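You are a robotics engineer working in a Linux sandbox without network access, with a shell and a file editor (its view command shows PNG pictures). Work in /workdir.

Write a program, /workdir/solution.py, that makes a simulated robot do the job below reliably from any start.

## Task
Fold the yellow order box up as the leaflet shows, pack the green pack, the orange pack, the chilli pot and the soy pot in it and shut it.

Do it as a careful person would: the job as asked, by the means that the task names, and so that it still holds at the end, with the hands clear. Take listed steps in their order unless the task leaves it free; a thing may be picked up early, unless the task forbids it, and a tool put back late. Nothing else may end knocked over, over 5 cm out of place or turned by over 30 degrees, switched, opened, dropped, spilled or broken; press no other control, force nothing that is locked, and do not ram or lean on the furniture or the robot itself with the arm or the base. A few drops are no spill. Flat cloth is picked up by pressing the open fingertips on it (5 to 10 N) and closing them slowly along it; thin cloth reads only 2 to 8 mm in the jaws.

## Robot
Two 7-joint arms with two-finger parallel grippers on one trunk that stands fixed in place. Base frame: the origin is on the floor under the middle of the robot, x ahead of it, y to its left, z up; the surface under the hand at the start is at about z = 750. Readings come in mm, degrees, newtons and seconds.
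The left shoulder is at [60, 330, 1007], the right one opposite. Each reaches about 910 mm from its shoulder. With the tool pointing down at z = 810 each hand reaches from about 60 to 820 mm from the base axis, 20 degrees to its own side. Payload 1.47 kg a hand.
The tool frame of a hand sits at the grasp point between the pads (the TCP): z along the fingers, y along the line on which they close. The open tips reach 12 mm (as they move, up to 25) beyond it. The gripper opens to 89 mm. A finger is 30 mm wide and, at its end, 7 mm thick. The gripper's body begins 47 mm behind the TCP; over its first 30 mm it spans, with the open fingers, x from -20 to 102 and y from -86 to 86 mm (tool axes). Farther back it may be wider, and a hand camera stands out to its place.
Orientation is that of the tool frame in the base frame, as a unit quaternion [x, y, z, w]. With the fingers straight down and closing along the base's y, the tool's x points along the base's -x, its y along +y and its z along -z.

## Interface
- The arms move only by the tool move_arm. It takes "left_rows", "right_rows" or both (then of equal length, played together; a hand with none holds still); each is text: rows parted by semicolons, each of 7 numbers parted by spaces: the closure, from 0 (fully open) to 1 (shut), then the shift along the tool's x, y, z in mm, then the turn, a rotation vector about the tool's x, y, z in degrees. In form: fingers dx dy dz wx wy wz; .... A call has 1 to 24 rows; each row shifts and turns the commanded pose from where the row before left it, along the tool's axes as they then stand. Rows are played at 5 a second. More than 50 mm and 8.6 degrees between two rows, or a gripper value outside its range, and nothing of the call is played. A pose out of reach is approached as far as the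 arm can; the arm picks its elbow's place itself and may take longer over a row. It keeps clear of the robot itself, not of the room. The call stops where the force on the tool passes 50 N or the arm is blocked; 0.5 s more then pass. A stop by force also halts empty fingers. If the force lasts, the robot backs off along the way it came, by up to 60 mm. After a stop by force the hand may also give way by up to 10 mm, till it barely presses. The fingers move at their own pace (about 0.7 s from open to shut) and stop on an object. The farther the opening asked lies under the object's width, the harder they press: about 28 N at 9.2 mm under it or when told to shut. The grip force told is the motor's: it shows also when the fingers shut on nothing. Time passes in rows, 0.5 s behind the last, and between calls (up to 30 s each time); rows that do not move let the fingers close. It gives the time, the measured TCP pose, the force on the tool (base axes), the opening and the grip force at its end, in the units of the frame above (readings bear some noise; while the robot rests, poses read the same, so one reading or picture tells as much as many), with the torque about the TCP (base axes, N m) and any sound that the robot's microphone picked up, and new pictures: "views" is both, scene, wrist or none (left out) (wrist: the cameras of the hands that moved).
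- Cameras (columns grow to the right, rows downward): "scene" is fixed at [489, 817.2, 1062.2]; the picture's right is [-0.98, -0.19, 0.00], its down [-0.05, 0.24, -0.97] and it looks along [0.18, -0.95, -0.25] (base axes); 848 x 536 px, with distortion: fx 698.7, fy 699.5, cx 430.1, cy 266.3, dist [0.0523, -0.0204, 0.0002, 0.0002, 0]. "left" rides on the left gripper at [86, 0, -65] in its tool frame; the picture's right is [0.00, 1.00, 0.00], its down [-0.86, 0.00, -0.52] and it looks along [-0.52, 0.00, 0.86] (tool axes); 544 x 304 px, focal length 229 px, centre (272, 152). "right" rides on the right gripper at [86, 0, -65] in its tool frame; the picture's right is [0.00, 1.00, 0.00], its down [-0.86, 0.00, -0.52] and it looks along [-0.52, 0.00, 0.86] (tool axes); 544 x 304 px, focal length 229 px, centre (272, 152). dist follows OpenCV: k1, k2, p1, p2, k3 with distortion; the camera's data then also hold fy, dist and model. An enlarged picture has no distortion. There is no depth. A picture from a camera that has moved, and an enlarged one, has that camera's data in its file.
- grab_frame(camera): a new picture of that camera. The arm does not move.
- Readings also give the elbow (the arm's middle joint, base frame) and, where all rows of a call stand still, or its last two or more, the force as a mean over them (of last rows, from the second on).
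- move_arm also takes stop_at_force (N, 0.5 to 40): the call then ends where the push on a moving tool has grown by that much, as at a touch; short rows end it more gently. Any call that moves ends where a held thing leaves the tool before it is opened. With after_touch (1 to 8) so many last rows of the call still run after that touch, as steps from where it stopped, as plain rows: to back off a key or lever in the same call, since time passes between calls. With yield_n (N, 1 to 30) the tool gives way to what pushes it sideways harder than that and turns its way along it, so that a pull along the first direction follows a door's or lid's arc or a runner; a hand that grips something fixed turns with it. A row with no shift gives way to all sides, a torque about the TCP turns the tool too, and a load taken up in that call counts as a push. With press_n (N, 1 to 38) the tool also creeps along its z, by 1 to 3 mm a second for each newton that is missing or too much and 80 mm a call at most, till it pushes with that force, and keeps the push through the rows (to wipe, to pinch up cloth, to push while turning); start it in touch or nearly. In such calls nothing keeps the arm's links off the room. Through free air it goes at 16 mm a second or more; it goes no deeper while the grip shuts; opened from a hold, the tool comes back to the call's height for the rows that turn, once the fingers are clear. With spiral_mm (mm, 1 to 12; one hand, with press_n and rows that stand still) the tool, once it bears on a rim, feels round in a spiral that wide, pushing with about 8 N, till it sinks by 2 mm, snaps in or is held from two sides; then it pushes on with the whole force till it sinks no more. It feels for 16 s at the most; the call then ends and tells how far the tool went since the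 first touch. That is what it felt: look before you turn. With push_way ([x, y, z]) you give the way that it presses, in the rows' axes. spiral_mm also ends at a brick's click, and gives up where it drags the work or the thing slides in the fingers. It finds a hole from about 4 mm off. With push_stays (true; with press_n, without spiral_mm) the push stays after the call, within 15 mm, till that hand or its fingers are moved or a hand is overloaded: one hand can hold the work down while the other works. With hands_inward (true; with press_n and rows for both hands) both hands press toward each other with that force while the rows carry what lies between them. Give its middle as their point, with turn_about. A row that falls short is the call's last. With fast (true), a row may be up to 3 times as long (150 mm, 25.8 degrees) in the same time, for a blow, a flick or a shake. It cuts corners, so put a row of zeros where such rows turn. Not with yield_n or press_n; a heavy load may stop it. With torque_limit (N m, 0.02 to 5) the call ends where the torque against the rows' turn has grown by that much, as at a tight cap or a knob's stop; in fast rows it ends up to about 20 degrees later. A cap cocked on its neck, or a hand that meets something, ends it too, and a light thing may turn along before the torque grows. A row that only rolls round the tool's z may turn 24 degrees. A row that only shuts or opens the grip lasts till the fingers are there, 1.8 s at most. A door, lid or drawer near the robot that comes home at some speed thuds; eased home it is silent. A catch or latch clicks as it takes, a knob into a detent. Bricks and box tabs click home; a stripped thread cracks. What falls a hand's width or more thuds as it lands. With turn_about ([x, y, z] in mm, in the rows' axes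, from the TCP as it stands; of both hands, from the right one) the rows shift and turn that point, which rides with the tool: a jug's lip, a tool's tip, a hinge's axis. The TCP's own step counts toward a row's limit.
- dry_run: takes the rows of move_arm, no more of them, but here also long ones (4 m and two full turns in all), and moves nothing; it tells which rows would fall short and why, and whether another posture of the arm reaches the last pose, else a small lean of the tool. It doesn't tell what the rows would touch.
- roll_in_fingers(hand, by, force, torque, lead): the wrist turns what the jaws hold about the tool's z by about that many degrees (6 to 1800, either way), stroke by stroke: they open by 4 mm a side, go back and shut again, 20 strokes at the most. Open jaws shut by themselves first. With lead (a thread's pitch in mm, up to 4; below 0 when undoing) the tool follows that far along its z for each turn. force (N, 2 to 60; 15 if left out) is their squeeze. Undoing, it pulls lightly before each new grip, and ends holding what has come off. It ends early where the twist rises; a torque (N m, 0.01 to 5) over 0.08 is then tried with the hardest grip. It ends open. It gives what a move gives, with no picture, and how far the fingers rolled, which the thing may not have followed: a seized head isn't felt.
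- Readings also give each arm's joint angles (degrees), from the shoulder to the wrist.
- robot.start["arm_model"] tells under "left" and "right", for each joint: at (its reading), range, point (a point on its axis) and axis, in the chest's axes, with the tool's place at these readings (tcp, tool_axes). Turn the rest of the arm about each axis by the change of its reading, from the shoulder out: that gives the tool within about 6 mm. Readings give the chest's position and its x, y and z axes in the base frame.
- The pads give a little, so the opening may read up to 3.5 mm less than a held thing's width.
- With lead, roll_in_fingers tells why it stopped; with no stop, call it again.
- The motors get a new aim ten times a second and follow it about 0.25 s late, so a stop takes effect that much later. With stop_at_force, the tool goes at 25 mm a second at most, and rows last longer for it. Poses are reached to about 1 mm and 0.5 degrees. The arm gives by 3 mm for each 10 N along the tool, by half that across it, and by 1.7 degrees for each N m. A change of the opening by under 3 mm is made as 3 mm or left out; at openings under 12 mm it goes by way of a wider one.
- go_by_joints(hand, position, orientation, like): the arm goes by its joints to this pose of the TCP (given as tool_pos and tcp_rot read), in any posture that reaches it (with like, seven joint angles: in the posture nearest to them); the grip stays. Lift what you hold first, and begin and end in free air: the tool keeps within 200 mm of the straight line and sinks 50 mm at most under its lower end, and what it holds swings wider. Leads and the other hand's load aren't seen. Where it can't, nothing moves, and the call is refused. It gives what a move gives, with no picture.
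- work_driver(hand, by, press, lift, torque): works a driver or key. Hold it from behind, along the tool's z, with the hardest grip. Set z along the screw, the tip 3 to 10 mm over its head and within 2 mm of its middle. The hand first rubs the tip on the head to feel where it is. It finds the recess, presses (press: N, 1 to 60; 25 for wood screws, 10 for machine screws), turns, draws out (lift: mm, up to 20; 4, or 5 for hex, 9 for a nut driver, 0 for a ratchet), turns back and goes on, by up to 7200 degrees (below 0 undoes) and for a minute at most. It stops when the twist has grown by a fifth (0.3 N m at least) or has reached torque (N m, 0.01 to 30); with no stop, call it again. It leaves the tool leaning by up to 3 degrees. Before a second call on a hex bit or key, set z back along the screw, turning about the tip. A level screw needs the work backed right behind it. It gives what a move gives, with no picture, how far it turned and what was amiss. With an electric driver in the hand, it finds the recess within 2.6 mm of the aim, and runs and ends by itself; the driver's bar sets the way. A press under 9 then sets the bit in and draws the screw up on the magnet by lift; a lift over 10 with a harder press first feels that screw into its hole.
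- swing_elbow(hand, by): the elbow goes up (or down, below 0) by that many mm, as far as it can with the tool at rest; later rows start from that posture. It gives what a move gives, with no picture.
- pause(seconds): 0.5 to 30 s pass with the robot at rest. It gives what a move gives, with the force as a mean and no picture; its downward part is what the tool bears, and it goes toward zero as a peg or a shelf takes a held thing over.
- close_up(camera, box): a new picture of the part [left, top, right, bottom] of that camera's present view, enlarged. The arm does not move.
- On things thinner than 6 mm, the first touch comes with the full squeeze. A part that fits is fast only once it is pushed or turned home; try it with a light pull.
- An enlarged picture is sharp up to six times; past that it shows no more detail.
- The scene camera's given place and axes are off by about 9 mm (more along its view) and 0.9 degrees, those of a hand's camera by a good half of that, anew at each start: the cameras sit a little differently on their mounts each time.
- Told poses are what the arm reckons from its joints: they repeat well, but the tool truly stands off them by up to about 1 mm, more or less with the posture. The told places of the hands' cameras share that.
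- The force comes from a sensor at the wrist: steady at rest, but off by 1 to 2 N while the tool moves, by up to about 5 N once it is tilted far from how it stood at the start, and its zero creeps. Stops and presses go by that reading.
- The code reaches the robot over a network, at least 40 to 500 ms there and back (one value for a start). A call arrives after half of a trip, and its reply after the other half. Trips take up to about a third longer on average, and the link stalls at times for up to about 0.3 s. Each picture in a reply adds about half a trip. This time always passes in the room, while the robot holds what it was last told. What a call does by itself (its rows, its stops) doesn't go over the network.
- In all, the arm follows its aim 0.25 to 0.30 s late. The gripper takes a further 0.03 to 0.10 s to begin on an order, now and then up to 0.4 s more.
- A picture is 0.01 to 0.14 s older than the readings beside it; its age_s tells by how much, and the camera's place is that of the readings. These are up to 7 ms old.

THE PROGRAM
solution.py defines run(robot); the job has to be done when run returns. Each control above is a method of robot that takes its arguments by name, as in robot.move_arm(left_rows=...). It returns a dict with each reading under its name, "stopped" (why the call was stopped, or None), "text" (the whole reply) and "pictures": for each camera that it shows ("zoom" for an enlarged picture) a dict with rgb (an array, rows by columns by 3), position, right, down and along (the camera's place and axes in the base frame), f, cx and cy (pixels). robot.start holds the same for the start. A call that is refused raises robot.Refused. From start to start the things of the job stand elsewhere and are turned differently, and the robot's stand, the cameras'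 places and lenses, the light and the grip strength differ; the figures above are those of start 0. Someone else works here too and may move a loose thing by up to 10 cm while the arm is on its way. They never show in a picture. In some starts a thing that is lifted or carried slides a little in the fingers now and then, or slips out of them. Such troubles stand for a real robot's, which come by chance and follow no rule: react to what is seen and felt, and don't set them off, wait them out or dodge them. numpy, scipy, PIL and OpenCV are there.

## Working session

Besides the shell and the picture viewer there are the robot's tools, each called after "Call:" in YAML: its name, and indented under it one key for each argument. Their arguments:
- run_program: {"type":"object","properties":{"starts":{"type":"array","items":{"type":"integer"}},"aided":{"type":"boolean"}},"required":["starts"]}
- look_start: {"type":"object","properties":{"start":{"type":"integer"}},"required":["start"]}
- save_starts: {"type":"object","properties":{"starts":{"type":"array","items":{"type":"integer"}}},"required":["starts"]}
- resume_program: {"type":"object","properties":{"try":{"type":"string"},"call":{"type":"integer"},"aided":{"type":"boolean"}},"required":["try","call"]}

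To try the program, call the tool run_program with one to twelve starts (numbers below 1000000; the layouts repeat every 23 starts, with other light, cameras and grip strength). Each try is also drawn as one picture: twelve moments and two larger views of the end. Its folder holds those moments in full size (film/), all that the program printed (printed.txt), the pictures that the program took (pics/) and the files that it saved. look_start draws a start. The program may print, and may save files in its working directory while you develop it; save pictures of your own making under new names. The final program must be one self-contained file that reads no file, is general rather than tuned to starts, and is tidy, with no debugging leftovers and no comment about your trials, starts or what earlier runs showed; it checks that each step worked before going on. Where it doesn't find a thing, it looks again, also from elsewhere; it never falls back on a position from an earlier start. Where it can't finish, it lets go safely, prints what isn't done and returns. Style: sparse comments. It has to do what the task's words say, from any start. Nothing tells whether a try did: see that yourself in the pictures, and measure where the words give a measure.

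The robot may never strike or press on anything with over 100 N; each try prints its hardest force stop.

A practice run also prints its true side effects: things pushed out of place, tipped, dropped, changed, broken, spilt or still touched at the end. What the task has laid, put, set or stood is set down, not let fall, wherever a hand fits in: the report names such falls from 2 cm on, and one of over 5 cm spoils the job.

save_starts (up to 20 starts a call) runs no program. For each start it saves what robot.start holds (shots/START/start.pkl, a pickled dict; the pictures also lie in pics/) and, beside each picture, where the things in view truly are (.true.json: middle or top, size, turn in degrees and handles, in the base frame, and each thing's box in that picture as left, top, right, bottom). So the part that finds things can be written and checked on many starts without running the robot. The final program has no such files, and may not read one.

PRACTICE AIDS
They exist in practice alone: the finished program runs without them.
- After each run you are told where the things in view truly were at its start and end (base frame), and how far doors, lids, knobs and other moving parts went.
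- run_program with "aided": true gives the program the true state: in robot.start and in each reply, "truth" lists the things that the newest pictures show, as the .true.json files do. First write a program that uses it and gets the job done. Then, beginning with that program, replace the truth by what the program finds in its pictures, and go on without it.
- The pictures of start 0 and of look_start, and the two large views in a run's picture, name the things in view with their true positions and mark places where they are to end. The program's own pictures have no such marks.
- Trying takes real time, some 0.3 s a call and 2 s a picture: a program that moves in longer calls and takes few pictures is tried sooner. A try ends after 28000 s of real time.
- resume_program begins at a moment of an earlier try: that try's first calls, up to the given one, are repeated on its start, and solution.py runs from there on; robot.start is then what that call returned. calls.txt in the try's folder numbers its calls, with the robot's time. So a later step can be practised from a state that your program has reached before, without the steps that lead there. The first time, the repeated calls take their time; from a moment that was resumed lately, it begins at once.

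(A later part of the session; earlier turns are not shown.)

View /workdir/runs/064_start191/film.png

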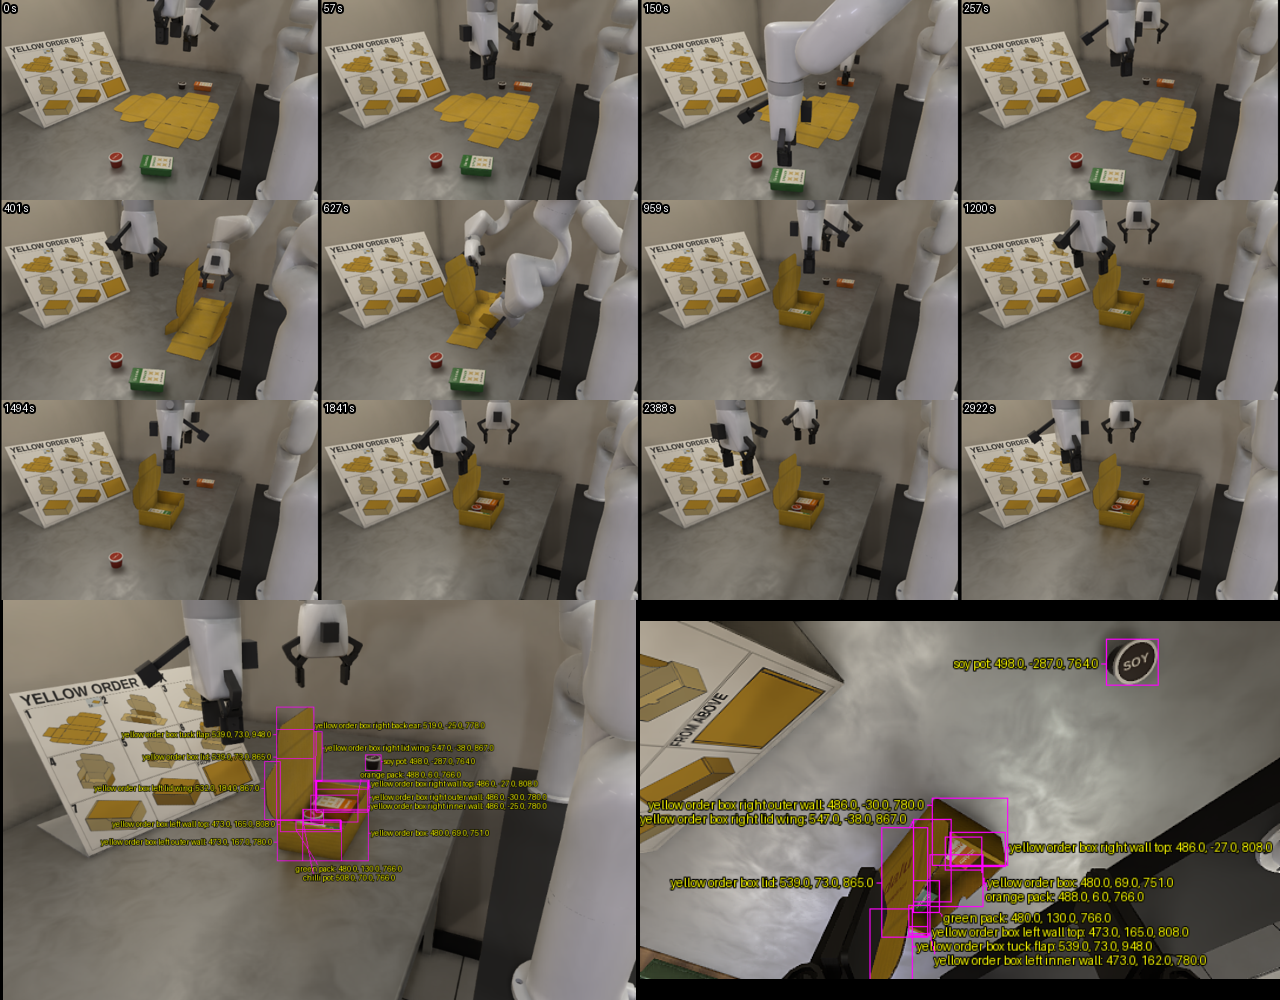

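View /workdir/runs/064_start195/film.png

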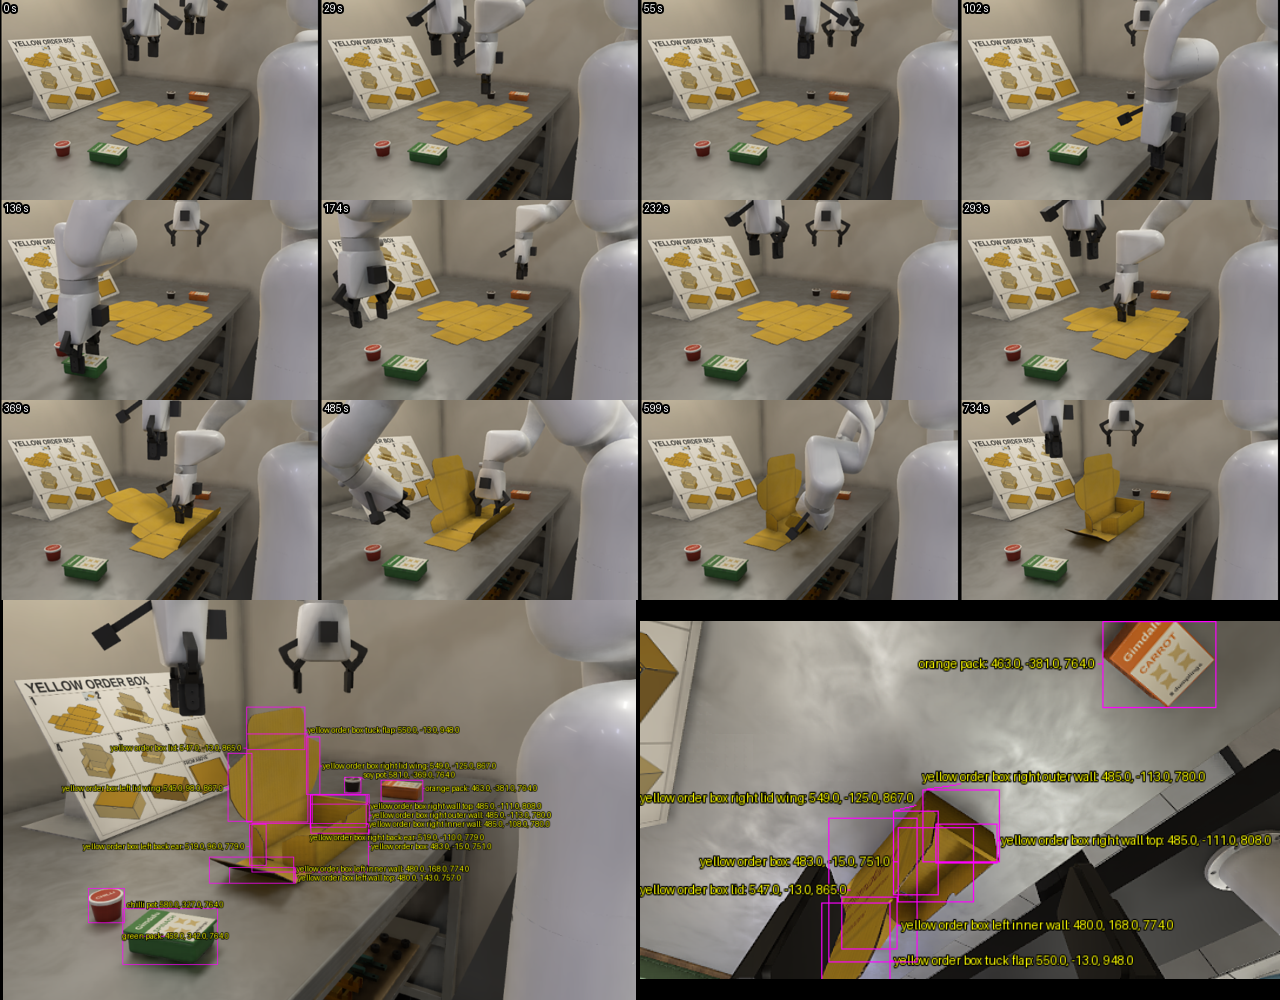

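```bash
cd /workdir
cat dev/job.py; sed -n 1,420p dev/ops.py
```

```text
class Job(Closing):
    def get_bearings(self):
        start = self.robot.start
        views = [View(s, start['pictures'][NAME[s]], self.arms.aim, self.mounts[s]) for s in NAME]
        self.box = find_blank(views, TABLE_Z)
        self.park()
        self.box = find_blank(self.look(), TABLE_Z)
        for _ in range(3):
            felt = self.box
            self.feel_table()
            if self.calibrate() and np.linalg.norm(self.box.origin - felt.origin) < 45:
                self.search([name for name in ITEMS if not self.spot(name, self.views[2:4])])
                return
        raise Failed('the flat blank was not recognised')

    def set_up(self):
        self.edge = self.feel_edge()
        self.mark('edge %s %.1f' % (self.edge.origin.round(1), self.edge.yaw))
        self.goal = self.choose_place(self.edge)
        self.park()
        for _ in range(3):
            if not self.clear_way(self.goal):
                break
            self.search(list(ITEMS))
        self.survey()
        self.align(self.goal)

    def raise_walls(self):
        ears = pairs('back ear')
        for _ in range(3):
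            self.attempt(self.start_back_crease)
            self.survey({'back': 22}, ['back'])
            if self.angles['back'] > 13:
                break
            self.align(self.goal)
        else:
            raise Failed("the back wall's crease did not take")
        for _ in range(3):
            self.attempt(self.raise_front)
            self.survey({'front': 65}, ['front', 'back'], [LEFT])
            if self.angles['front'] > 48:
                break
        else:
            raise Failed('the front wall does not stay up')
        self.let_go(RIGHT)
        for _ in range(3):
            self.attempt(self.raise_back)
            self.survey({'back': 95, **dict.fromkeys(ears, -25)}, ['front', 'back'] + ears)
            if self.angles['back'] > 68:
                break
        else:
            raise Failed('the back wall does not stay up')
        for _ in range(3):
            if self.box.origin[0] < WORK_X - 15:
                self.attempt(self.slide_back, WORK_X - self.box.origin[0])
                self.survey({}, ['front', 'back'] + ears)

    def turn_ears_in(self):
        ears, needed = pairs('front ear', 'back ear'), EAR_IN
        for to in (156, 162, 168):
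            before = self.box
            for s in NAME:
                self.attempt(self.fold_ears, s, to, needed)
            self.survey({'front': 55, 'back': 85, **dict.fromkeys(ears, 80)}, ['front', 'back'] + ears)
            self.angles.update({ear: flap_angle(self.views, self.box, self.angles, ear) for ear in ears if self.angles[ear] > 40})
            # If the box slid away under the pushes, an ear that only just passes is folded again too.
            needed = EAR_IN + 5 * (abs(before.local(self.box.origin)[0]) > 6)
            self.mark('ears %s needed %d' % ([round(self.angles[ear]) for ear in ears], needed))
            if min(self.angles[ear] for ear in ears) >= needed:
                return
        if min(self.angles[ear] for ear in ears) < EAR_IN - 12:
            raise Failed('an ear does not stay in')

    def finish_tray(self):
        for s, step in ((RIGHT, self.roll_right_wall), (LEFT, self.roll_left_wall)):
            for _ in range(3):
                if self.attempt(step):
                    break
                self.survey({}, ['front', 'back'] * (s == RIGHT))
            else:
                raise Failed('the %s wall could not be rolled in' % NAME[s])
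        self.survey({}, pairs('outer'))
        if min(self.angles[wall] for wall in pairs('outer')) < 78:
            raise Failed('a side wall does not stay up')
        self.angles.update(dict.fromkeys(pairs('outer'), 90))

    def fill(self):
        s = self.side('green pack')
        self.pack('green pack', 42 * s, 4)
        self.pack('orange pack', -42 * s, 4)
        self.spread()
        self.pack('chilli pot', 0, 28)
        self.pack('soy pot', 0, -19)
        for _ in range(6):
            if not all(self.seen_in_box(name) and self.stands(name) for name in ITEMS):
                raise Failed('not all four things are seen standing in the box')
            packs = [name for name in filter(is_pack, ITEMS) if self.outlying(name)]
            if not packs:
                return
            for name in packs:
                self.attempt(self.draw_inward, name, 47)
            self.survey()
        raise Failed("the packs leave no room for the lid's wings")

    def fold_lid_flaps(self):
        for _ in range(3):
            if self.attempt(self.fold_left_wing):
                break
            self.survey({}, ['lid'])
        else:
            raise Failed('the left wing could not be folded')
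        if not any(self.attempt(self.fold_tuck, hands=[RIGHT]) for _ in range(3)):
            raise Failed('the tuck flap could not be folded')
        if not any(self.attempt(self.fold_wing, RIGHT, hands=[RIGHT]) for _ in range(3)):
            raise Failed('the right wing could not be folded')
        for s in (RIGHT, LEFT):
            self.let_wing_go(s)
        self.survey({}, ['lid', 'tuck'])
        if self.angles['tuck'] < 45:
            raise Failed('the tuck flap does not stay folded')

    def shut(self):
        for force in (6, 10, 14):
            self.attempt(self.lower_lid)
            self.attempt(self.press_lid, force)
            self.survey({'lid': 90, 'tuck': 90}, ['lid'])
            if self.angles['lid'] > 82:
                return
        raise Failed('the lid does not stay shut')

    def steps(self):
        return [('finding the blank and the things to pack', self.get_bearings),
                ("laying the blank at the table's edge", self.set_up),
                ('raising the front and back walls', self.raise_walls),
                ('turning the ears in', self.turn_ears_in),
                ('rolling the side walls in', self.finish_tray),
                ('packing', self.fill),
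                ("folding the lid's flaps", self.fold_lid_flaps),
                ('shutting the lid', self.shut)]


def run(robot):
    job = Job(robot)
    steps = job.steps()
    try:
        while steps:
            steps[0][1]()
            steps.pop(0)
        print('The box is folded, packed and shut.')
    except Exception as trouble:
        print('Stopped: %s. Not done: %s.' % (trouble, '; '.join(name for name, _ in steps)))
        try:
            job.retreat()
        except (Failed, robot.Refused) as trouble:
            print('The hands could not draw back:', trouble)


# ---------------------------------------------------------------- the job

EAR_IN = 73
ASIDE = 285
# Stances for park: camera's heading, distance from the middle, place along the box.
SURVEYS = [(75, 200, 20), (50, 190, 90), (85, 240, -30)]
SEARCHES = [(-135, 220, -40), (-60, 200, 80), (-110, 230, 110), (-160, 130, -70), (75, 200, 20)]


class Hands:
    """Moves that all steps share."""

    def __init__(self, robot):
        self.robot, self.arms = robot, Arms(robot)
        self.mounts = {s: np.zeros(6) for s in NAME}
        self.box, self.edge, self.goal, self.angles, self.views = None, None, None, {}, []
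        self.items, self.fallen, self.lost, self.squeeze = {}, set(), False, 0

    def P(self, *a, **k):
        return self.box.pose(*a, **k)

    def about(self, pose, point, by):
        """The pose turned about a point of the box, by a rotation vector in the box's axes."""
        R, point = turn(self.box.R @ by), self.box.world(point)
        return Pose(pose.gap, point + R @ (pose.tip - point), R @ pose.R)

    def shifted(self, s, by, gap=None):
        return self.arms.aim[s].moved(self.box.R @ np.multiply(by, [s, 1, 1]), gap)

    def go(self, s, keys, step=40, **options):
        stop = self.arms.move({s: keys}, step, **options)
        if stop:
            raise Failed('the %s hand was stopped: %s' % (NAME[s], stop))

    def route(self, s, goal, height):
        here = self.arms.aim[s]
        z = max(self.box.origin[2] + height, here.tip[2], goal.tip[2])
        up = here.moved([0, 0, z - here.tip[2]])
        keys = [up] + self.arms.swing(s, up, goal.moved([0, 0, z - goal.tip[2]]))
        return [in_reach(s, key) for key in keys] + [goal] * 2

    def travel(self, s, goal, height=150):
        self.go(s, self.route(s, goal, height))
        self.arms.sync(s)

    def park(self, cam=75, u=200, y=20, hands=NAME):
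        """Lifts the hands to either side of the box, by default to where their cameras see all of it."""
        x0, y0, z0 = self.box.origin
        stand = Place(np.clip(x0, 450, 540), np.clip(y0, -80, 80), z0, -90)
        for s in sorted(hands, key=lambda s: s * stand.local(self.arms.aim[s].tip)[0]):
            goal = stand.pose(s, u, y, 240, FULL, cam)
            # A wrist that has folded over the other way is turned back well clear of the box.
            if self.arms.read(s, 'joint angles')[5] < 0:
                self.go(s, self.arms.aim[s].moved(stand.world([s * 280, -60, 280]) - self.arms.aim[s].tip, FULL))
                self.arms.jump(s, stand.pose(s, 280, 90, 280, FULL, 75))
            if not self.is_at(s, goal):
                self.travel(s, goal, 240)
                if abs(cam) < 90:
                    self.arms.straighten(s)

    def is_at(self, s, pose):
        here = self.arms.aim[s]
        return (np.linalg.norm(here.tip - pose.tip) < 25 and np.linalg.norm(turn_of(here.R.T @ pose.R)) < 5
                and abs(here.gap - pose.gap) < 1)

    def feel(self, s, by):
        """Creeps along `by`; returns where the fingertips touched, or None."""
        if not self.arms.move({s: self.arms.aim[s].moved(by)}, 2, carrying=True, stop_at_force=5):
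            return None
        touch = self.arms.aim[s]
        self.mark('felt %s' % touch.tip.round(1))
        self.go(s, touch.moved(np.multiply(by, -8 / np.linalg.norm(by))), 8)
        return touch.tip

    def bear_down(self, s, force):
        """Lowers the hand, which is about to touch the card, until it presses with that force."""
        rest = self.arms.read(s, 'force')[2]
        self.go(s, self.arms.aim[s].moved([0, 0, self.box.origin[2] + CARD - 3 - self.arms.aim[s].tip[2]]), 4)
        for _ in range(4):
            lack = force - (self.arms.read(s, 'force')[2] - rest)
            if lack < 2:
                return
            self.go(s, self.arms.aim[s].moved([0, 0, -min(0.45 * lack, 4)]), 2)
        self.mark('weak press %.1f' % lack)

    def hold(self, s, u, y, gap=60, cam=0, out=0, force=16, height=150):
        self.travel(s, self.P(s, u, y, 14, gap, cam, out, at=(13.5 * np.sign(out * cam), 0)), height)
        self.bear_down(s, force)

    def let_go(self, s, by=20):
        self.go(s, self.arms.aim[s].moved([0, 0, by]), 8)

    def retreat(self, hands=NAME):
        """Sets down what the hands hold, lets go and lifts them."""
        for s in NAME:
            self.arms.aim[s] = self.arms.measured(s, self.arms.aim[s].gap)
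        for s in hands:
            if self.arms.aim[s].tip[2] > self.box.origin[2] + 225:
                continue
            opening = float(self.arms.read(s, 'opening'))
            if self.arms.read(s, 'finger_force') > 2:
                if opening > 1.2:
                    self.arms.move({s: self.arms.aim[s].moved([0, 0, -90])}, 4, carrying=True, stop_at_force=4)
                self.arms.move({s: [self.arms.aim[s].moved(gap=min(opening + 14, FULL))] * 3})
            here = self.arms.aim[s]
            self.arms.move({s: [in_reach(s, here.moved([0, 0, up] - 40 * here.R[:, 2])) for up in (0, 50)]}, 12)

    def attempt(self, step, *args, hands=NAME):
        """Runs a step and tells whether it got to its end; if not, the hands draw back."""
        try:
            step(*args)
            return True
        except (Failed, self.robot.Refused) as trouble:
            print('Interrupted:', trouble)
            self.mark('INTERRUPTED %s' % trouble)
            self.retreat(hands)
            return False

    def touching(self, s, point, face, off=0, near=0, **stance):
        """Pose with the shut fingertips against a panel, given a point in it and its normal. With `near`, the
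        jaws stand that far open and the finger nearer the robot touches."""
        pose = self.P(s, *point, near, **stance)
        n = self.box.R @ np.multiply(face, [s, 1, 1])
        if near:
            pose = pose.moved(pose.R[:, 1] * np.sign(pose.R[:, 1] @ self.box.R[:, 1]) * (near / 2 + 3.25))
        return pose.moved(n * (np.abs(n @ pose.R) @ [14.5, 3.25 if near else 6.5, 0] + CARD / 2 + off))


class Eyes(Hands):
    """Keeps track of the box and the things to pack."""

    def look(self, hands=NAME):
        poses = {s: self.arms.measured(s) for s in NAME}
        return [View(s, self.robot.grab_frame(camera=NAME[s])['pictures'][NAME[s]], poses, self.mounts[s]) for s in hands]

    def calibrate(self):
        """Views of the flat blank from three sides tell how the cameras truly sit on the hands."""
        views = []
        for stance in ((-160, 130, -70), SEARCHES[0], SURVEYS[0]):
            self.park(*stance)
            views += self.look()
        shape = Shape(views, find_blank(views, self.box.origin[2]), {}).search().refine(list(self.mounts.values()))
        self.views = [View(view.s, view.picture, view.hands, view.mount) for view in views]
        shape = Shape(self.views, shape.model()[0], {}).refine(list(self.mounts.values()))
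        self.box = shape.model()[0]
        self.mark('CALIBRATED q %.2f %s' % (shape.quality, np.round(list(self.mounts.values()), 1).tolist()))
        return shape.quality > 0.7

    def survey(self, expected=(), free=(), hands=NAME):
        """Measures the box's place and the creases named as free, starting from the angles expected."""
        self.angles.update(expected)
        fits = []
        for stance in SURVEYS:
            self.park(*stance, hands=hands)
            views = self.look(hands)
            guess = self.box if self.angles else find_blank(views, self.box.origin[2])
            fits.append(Shape(views, guess, self.angles, free).search().refine())
            if fits[-1].quality > 0.65:
                break
        shape = max(fits, key=lambda fit: fit.quality)
        self.mark('SURVEY', shape)
        if shape.quality < 0.4:
            raise Failed('the box was not recognised')
        self.views, (self.box, self.angles) = shape.views, shape.model()

    def spot(self, name, views, around=None, half=560, boxed=False):
        """Notes the item's place if the views show it. A pot that fell may be tipped, and in the box it may lie on a pack."""
        around = [560, 0, self.box.origin[2]] if around is None else around
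        score, place = max((find_item(view, name, around, half, not boxed) for view in views), key=lambda match: match[0])
        needed = 0.6 if is_pack(name) and not boxed else 0.5
        if name in self.fallen and not is_pack(name):
            areas = [(np.append(self.items[name].origin[:2], self.box.origin[2]), 300 if boxed else min(half, 300))]
            fit, lie = find_fallen_pot(views, name, areas + boxed * [(around, half), (around + [0, 0, ITEM_TOP], half)], self.edge)
            if not boxed or score < 0.68 or fit > 0.62 and np.linalg.norm((lie.origin - place.origin)[:2]) > 12:
                score, place, needed = fit, lie, 0.62 if boxed else 0.53
        self.mark('spot', (name, score, place))
        if score >= needed:
            self.items[name] = place
        return score >= needed

    def search(self, names):
        for stance in SEARCHES:
            if names:
                self.park(*stance)
                views = self.look()
                names = [name for name in names if not self.spot(name, views)]
        if names:
            raise Failed('not found: the ' + ', the '.join(names))
        self.park()

    def side(self, name):
        return LEFT if self.items[name].origin[1] > 0 else RIGHT


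class Setup(Eyes):
    """Brings the blank to the table's edge, where a finger can get under its front wall."""

    def feel_table(self):
        self.travel(RIGHT, self.P(RIGHT, 0, 0, 22, 0, self.box.yaw + 70))
        touch = self.feel(RIGHT, [0, 0, -45])
        if touch is None:
            raise Failed('the table was not felt')
        self.box = Place(*self.box.origin[:2], touch[2] - CARD, self.box.yaw)

    def feel_edge_at(self, x, y):
        self.travel(LEFT, Pose(0, [x, y, self.box.origin[2] + 12], FORWARD), 60)
        if self.feel(LEFT, [0, 0, -21]) is not None:
            raise Failed('no gap was found in front of the table')
        touch = self.feel(LEFT, [self.box.origin[0] - x, 0, 0])
        if touch is None:
            raise Failed("the table's edge was not felt")
        return touch[0] + 15.5

    def feel_edge(self):
        """Returns a frame on the table's front edge, with y pointing into the table."""
        rim = self.box.world(RIM)
        def free(x):
            return [y for y in range(175, int(self.arms.aim[RIGHT].tip[1]) + 110, -25) if rim[np.abs(rim[:, 1] - y) < 30, 0].min(initial=np.inf) > x]
        y1 = (free(STAND_FRONT + 75) + [175])[0]
        x1 = self.feel_edge_at(STAND_FRONT + 30, y1)
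        y2 = max(min(free(x1 + 5) + [y1]), -75)
        slant = 0
        if y1 - y2 >= 100:
            slant = np.degrees(np.arctan2(x1 - self.feel_edge_at(max(x1 - 40, STAND_FRONT + 30), y2), y1 - y2))
        return Place(x1, y1, self.box.origin[2], -90 - slant)

    def choose_place(self, edge):
        middle = np.mean([item.origin[1] for item in self.items.values()])
        u = edge.local([edge.origin[0], np.clip(middle, -20, 60), 0])[0]
        return Place(*edge.world([u, 85, 0]), edge.yaw)

    def drag_ways(self, goal):
        """The blank goes most of the way before it turns, which keeps its lid off the things round it."""
        ends = [self.box, Place(*goal.world([0, 15, 0]), self.box.yaw), goal]
        if np.linalg.norm(self.box.origin - goal.origin) < 60:
            del ends[1]
        return [[a.toward(b, t) for t in np.linspace(0, 1, 13)] for a, b in zip(ends, ends[1:])]

    def clear_way(self, goal):
        swept = np.vstack([place.world(RIM) for way in self.drag_ways(goal) for place in way[2:]])[:, :2]
        moved = False
        for name in ITEMS:
            s, here, skew = self.side(name), self.items[name].origin, self.items[name].yaw - goal.yaw
            radius, side = (49, 25 * abs(cosd(skew)) + 42 * abs(sind(skew))) if is_pack(name) else (20, 20)
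            def clear(p):
                u, y, _ = goal.local(p)
                ahead = y - radius - max(0, WORK_X - goal.origin[0])
                return (s * u - side > (310 if ahead < 95 else 275)
                        and np.linalg.norm(swept - p[:2], axis=1).min() > radius + 6)
            out = next(d for d in range(0, 400, 10) if clear(here + goal.R[:, 0] * s * d))
            if out:
                self.move_aside(name, here + goal.R[:, 0] * s * (out + 15))
                moved = True
        return moved

    def drag(self, way):
        """Two fingertips press the blank along. It only turns with them when they press on a small panel."""
        spin = wrap(way[-1].yaw - way[0].yaw)
        if abs(spin) < 1.5:
            s, u, cam = RIGHT, 0, way[0].yaw + 70
        else:
            s, u, cam = RIGHT if spin < 0 else LEFT, 127, 90 if abs(spin) > 60 else -90
        self.hold(s, u, 0, 76, cam, force=9)
        z = self.box.local(self.arms.aim[s].tip)[2]
        self.go(s, [place.pose(s, u, 0, z, 76, cam) for place in way[1:]], 12)
        self.mark('dragged')
        self.let_go(s)

    def align(self, goal):
        for _ in range(10):
            (u, y, _), spin = goal.local(self.box.origin), wrap(goal.yaw - self.box.yaw)
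            if abs(u) < 15 and -6 < y < 4 and abs(spin) < 2.3:
                return
            # The fingers give a little before the blank follows them.
            beyond = Place(*goal.world(-np.clip([u, y, 0], -3, 3)), goal.yaw + 1.5 * np.sign(spin) * (abs(spin) > 1.5))
            self.drag(self.drag_ways(beyond)[0])
            self.survey()
        raise Failed("the blank did not come to the table's edge")


class Tray(Setup):
    """Steps 2 to 5 of the leaflet."""

    def scoop_front(self):
        """Puts the left hand's lower finger under the front wall's edge."""
        def finger(y, z, gap=60):
            return self.P(LEFT, 60, y, z, gap, -90, back=-40, at=(0, -gap / 2))
        self.go(LEFT, self.arms.aim[LEFT].moved(gap=60))
        self.arms.jump(LEFT, finger(-135, 130))
        self.travel(LEFT, finger(-135, 18), 0)
        self.go(LEFT, finger(-100, -24), 12)
        return finger

    def start_back_crease(self):
        """Bends the back wall's crease a little, so that a finger fits under the lid."""
        self.hold(RIGHT, 40, 88)
        finger = self.scoop_front()
        def carry(a, off=0):
            return finger(HALF_Y - (174 + off) * cosd(a) + 22 * sind(40), (174 + off) * sind(a) - 22 * cosd(40))
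        self.go(LEFT, [carry(a) for a in arc(0, 62, 3)], 12)
        self.mark('lifted')
        self.go(LEFT, [carry(48, 5), carry(36, 15), carry(28, 50)], 15)
        self.go(LEFT, self.shifted(LEFT, [60, 0, 40]))
        self.let_go(RIGHT, 60)
        self.travel(RIGHT, self.P(RIGHT, 30, 32, 50, 60), 60)
        self.go(RIGHT, [self.P(RIGHT, 30, 32, 26, 60), self.P(RIGHT, 30, 25, CARD - 1, 60)], 6)
        self.let_go(RIGHT)

    def raise_front(self):
        self.hold(RIGHT, 60, 25)
        finger = self.scoop_front()
        keys = [finger(-HALF_Y - 57 * cosd(a) + 20 * sind(40), 57 * sind(a) - 20 * cosd(40)) for a in arc(0, 48)]
        keys += [finger(-HALF_Y - 41 * cosd(a) - 2 * sind(a), 1 + 41 * sind(a) - 2 * cosd(a), 40) for a in arc(60, 141)]
        self.go(LEFT, keys + keys[-1:], 8)
        self.mark('front pushed')
        self.go(LEFT, [finger(-58, 48, 40), finger(-95, 75, 40)], 10)

    def raise_back(self):
        self.hold(RIGHT, 190, 0, cam=90, out=22, height=100)
        def finger(a, u=66, r=205):
            return self.P(LEFT, u, HALF_Y + r * cosd(a) + 17 * sind(a), r * sind(a) - 17 * cosd(a), 0, 0, out=63,
                          back=np.interp(a, [30, 70], [-20, 0]))
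        def presser(a, r, u, out, back):
            return self.touching(LEFT, [u, HALF_Y + r * cosd(a), 1 + r * sind(a)], [0, sind(a), -cosd(a)], out=out, back=back)
        self.travel(LEFT, finger(17, 180), 130)
        self.go(LEFT, finger(17), 25)
        self.mark('under lid')
        keys = [finger(a) for a in arc(17, 100, 5)]
        keys += [presser(105 + 25 * t, 190 - 142 * t, 66 - 26 * t, 65 - 50 * t, 25 * t) for t in np.linspace(0, 1, 9)]
        self.go(LEFT, keys, 20)
        self.mark('130')
        for a, sink in [(140, 0), (160, 9)] + [(164, sink) for sink in range(13, 27)]:
            self.go(LEFT, presser(a, 48, 40, 15, 25).moved([0, 0, -sink]), 4)
            _, y, z = self.box.local(self.arms.measured(LEFT, 0).tip)
            bent = np.degrees(np.arctan2(z - 4, y - HALF_Y))
            self.mark('press %d %.1f %.1f bent %.1f' % (sink, y, z, bent))
            if bent > 162 or np.linalg.norm(self.arms.read(LEFT, 'force')) > 39:
                break
        keys = [presser(a, 48, 40, 15, 25) for a in arc(a, 130)]
        self.go(LEFT, keys + [presser(a, 50, 40, 15 + (130 - a) * 0.7, 25) for a in arc(120, 72)], 10)
        self.go(LEFT, self.shifted(LEFT, [90, 40, 60]))
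        self.let_go(RIGHT, 60)

    def bracing(self, s, u=55, y=-15, z=12):
        return self.P(s, u, y, z, 60, 90, 15, at=(13.5, 0))

    def brace(self, s):
        """Presses the floor down, with the hand's side keeping the lid from tipping forward."""
        self.travel(s, self.bracing(s, 190, -45, 85), 85)
        self.go(s, [self.bracing(s, 55, -45, 85), self.bracing(s, 55, -28, 50), self.bracing(s)], 25)
        self.bear_down(s, 12)

    def unbrace(self, s):
        self.go(s, self.bracing(s), 5)
        self.go(s, [self.bracing(s, 55, -26, 50), self.bracing(s, 55, -45, 90), self.bracing(s, 190, -45, 90)], 25)

    def slide_back(self, by):
        self.brace(RIGHT)
        self.go(RIGHT, self.shifted(RIGHT, [0, by, 0]), 8)
        self.box = Place(*self.box.world([0, by, 0]), self.box.yaw)
        self.unbrace(RIGHT)

    def fold_ear(self, s, e, wall, to, first):
        """e is -1 for the front ear and 1 for the back ear."""
        up, inward = np.array([0, e * cosd(wall), sind(wall)]), np.array([0, -e * sind(wall), cosd(wall)])
        def finger(a, off=0):
            along, face = [cosd(a), 0, 0] + sind(a) * inward, [sind(a), 0, 0] - cosd(a) * inward
            back = np.interp(a, [10, 90], [15, -22] if e > 0 else [-22, 0])
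            h = np.interp(a, [30, 100], [19 if e > 0 else 24, 24])
            cam = np.interp(a, [60, 130], [120, 70]) if e > 0 else 65
            pose = self.touching(s, [96, e * HALF_Y, 1] + h * up + 38 * along, face, off, cam=cam, out=40, back=back)
            lowest = pose.tip[2] - np.abs(pose.R[2]) @ [15.5, 6.5, 0]
            return pose.moved([0, 0, max(0, self.box.origin[2] + 2 + 3 * (a > 0) - lowest)])
        start = finger(first, 14)
        near = start.moved(self.box.R @ [s * 20, e * 22, 12])
        self.travel(s, near.moved(self.box.R @ [s * 55, 0, 35]), 75)
        self.go(s, [near, start] + [finger(a) for a in arc(first, to, 12)], 14, stop_at_force=18)
        self.mark('ear pushed')
        self.go(s, self.shifted(s, [75, -e * 15, 45]), 25)

    def fold_ears(self, s, to, needed):
        """Folds those ears on side s that rest short of the angle needed."""
        ears = [(e, wall, self.angles.get((name, s), 0)) for e, wall, name in ((1, 85, 'back ear'), (-1, 55, 'front ear'))]
        if min(angle for *_, angle in ears) >= needed:
            return
        self.brace(-s)
        for e, wall, angle in ears:
            if angle < needed:
                self.fold_ear(s, e, wall, to, angle - 15 if angle > 40 else min(angle - 5, -25 * (e > 0)))
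        self.unbrace(-s)

    def square_back(self, s):
        def finger(u, y):
            return self.touching(s, [u, y, 90], [0, 1, 0], out=45, back=20)
        self.travel(s, finger(185, 92), 90)
        self.go(s, [finger(70, 92), finger(70, 75)], 30)
        self.go(s, [finger(70, HALF_Y - 8), finger(70, 85)], 8)
        self.go(s, finger(200, 85))

    def grip_front(self, s, wall=57):
        def hand(h, gap, wall=wall):
            pose = self.P(s, 45, -HALF_Y, 1 + h, gap, 90, out=38)
            return self.about(pose, [0, -HALF_Y, 1], [90 - wall, 0, 0])
        # Leaning outward first takes the wrist round its stretched posture.
        self.travel(s, hand(100, 36, 90).moved(self.box.R @ [0, -35, 0]), 110)
        self.go(s, hand(85, 36))
        self.go(s, [hand(24, 36), hand(24, 0), hand(24, 0)], 15)

    def pusher(self, s, u, z, gap, out, y=10, back=-42):
        """Pose that puts the lowest corner of the finger nearer the box's middle at (u, y, z)."""
        return self.P(s, u, y, z, gap, 0, out, back, at=(-14, -gap / 2 - 3))

    def come_beside(self, s):
        self.travel(s, self.pusher(s, 240, 110, 0, 45, -30, 0), 110)
        # Far from the shoulder, the elbow has to stand out a little for the wrist to lean toward the robot.
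        if self.arms.read(s, 'joint angles')[1] > 8:
            self.arms.jump(s, self.arms.aim[s], 24)
```

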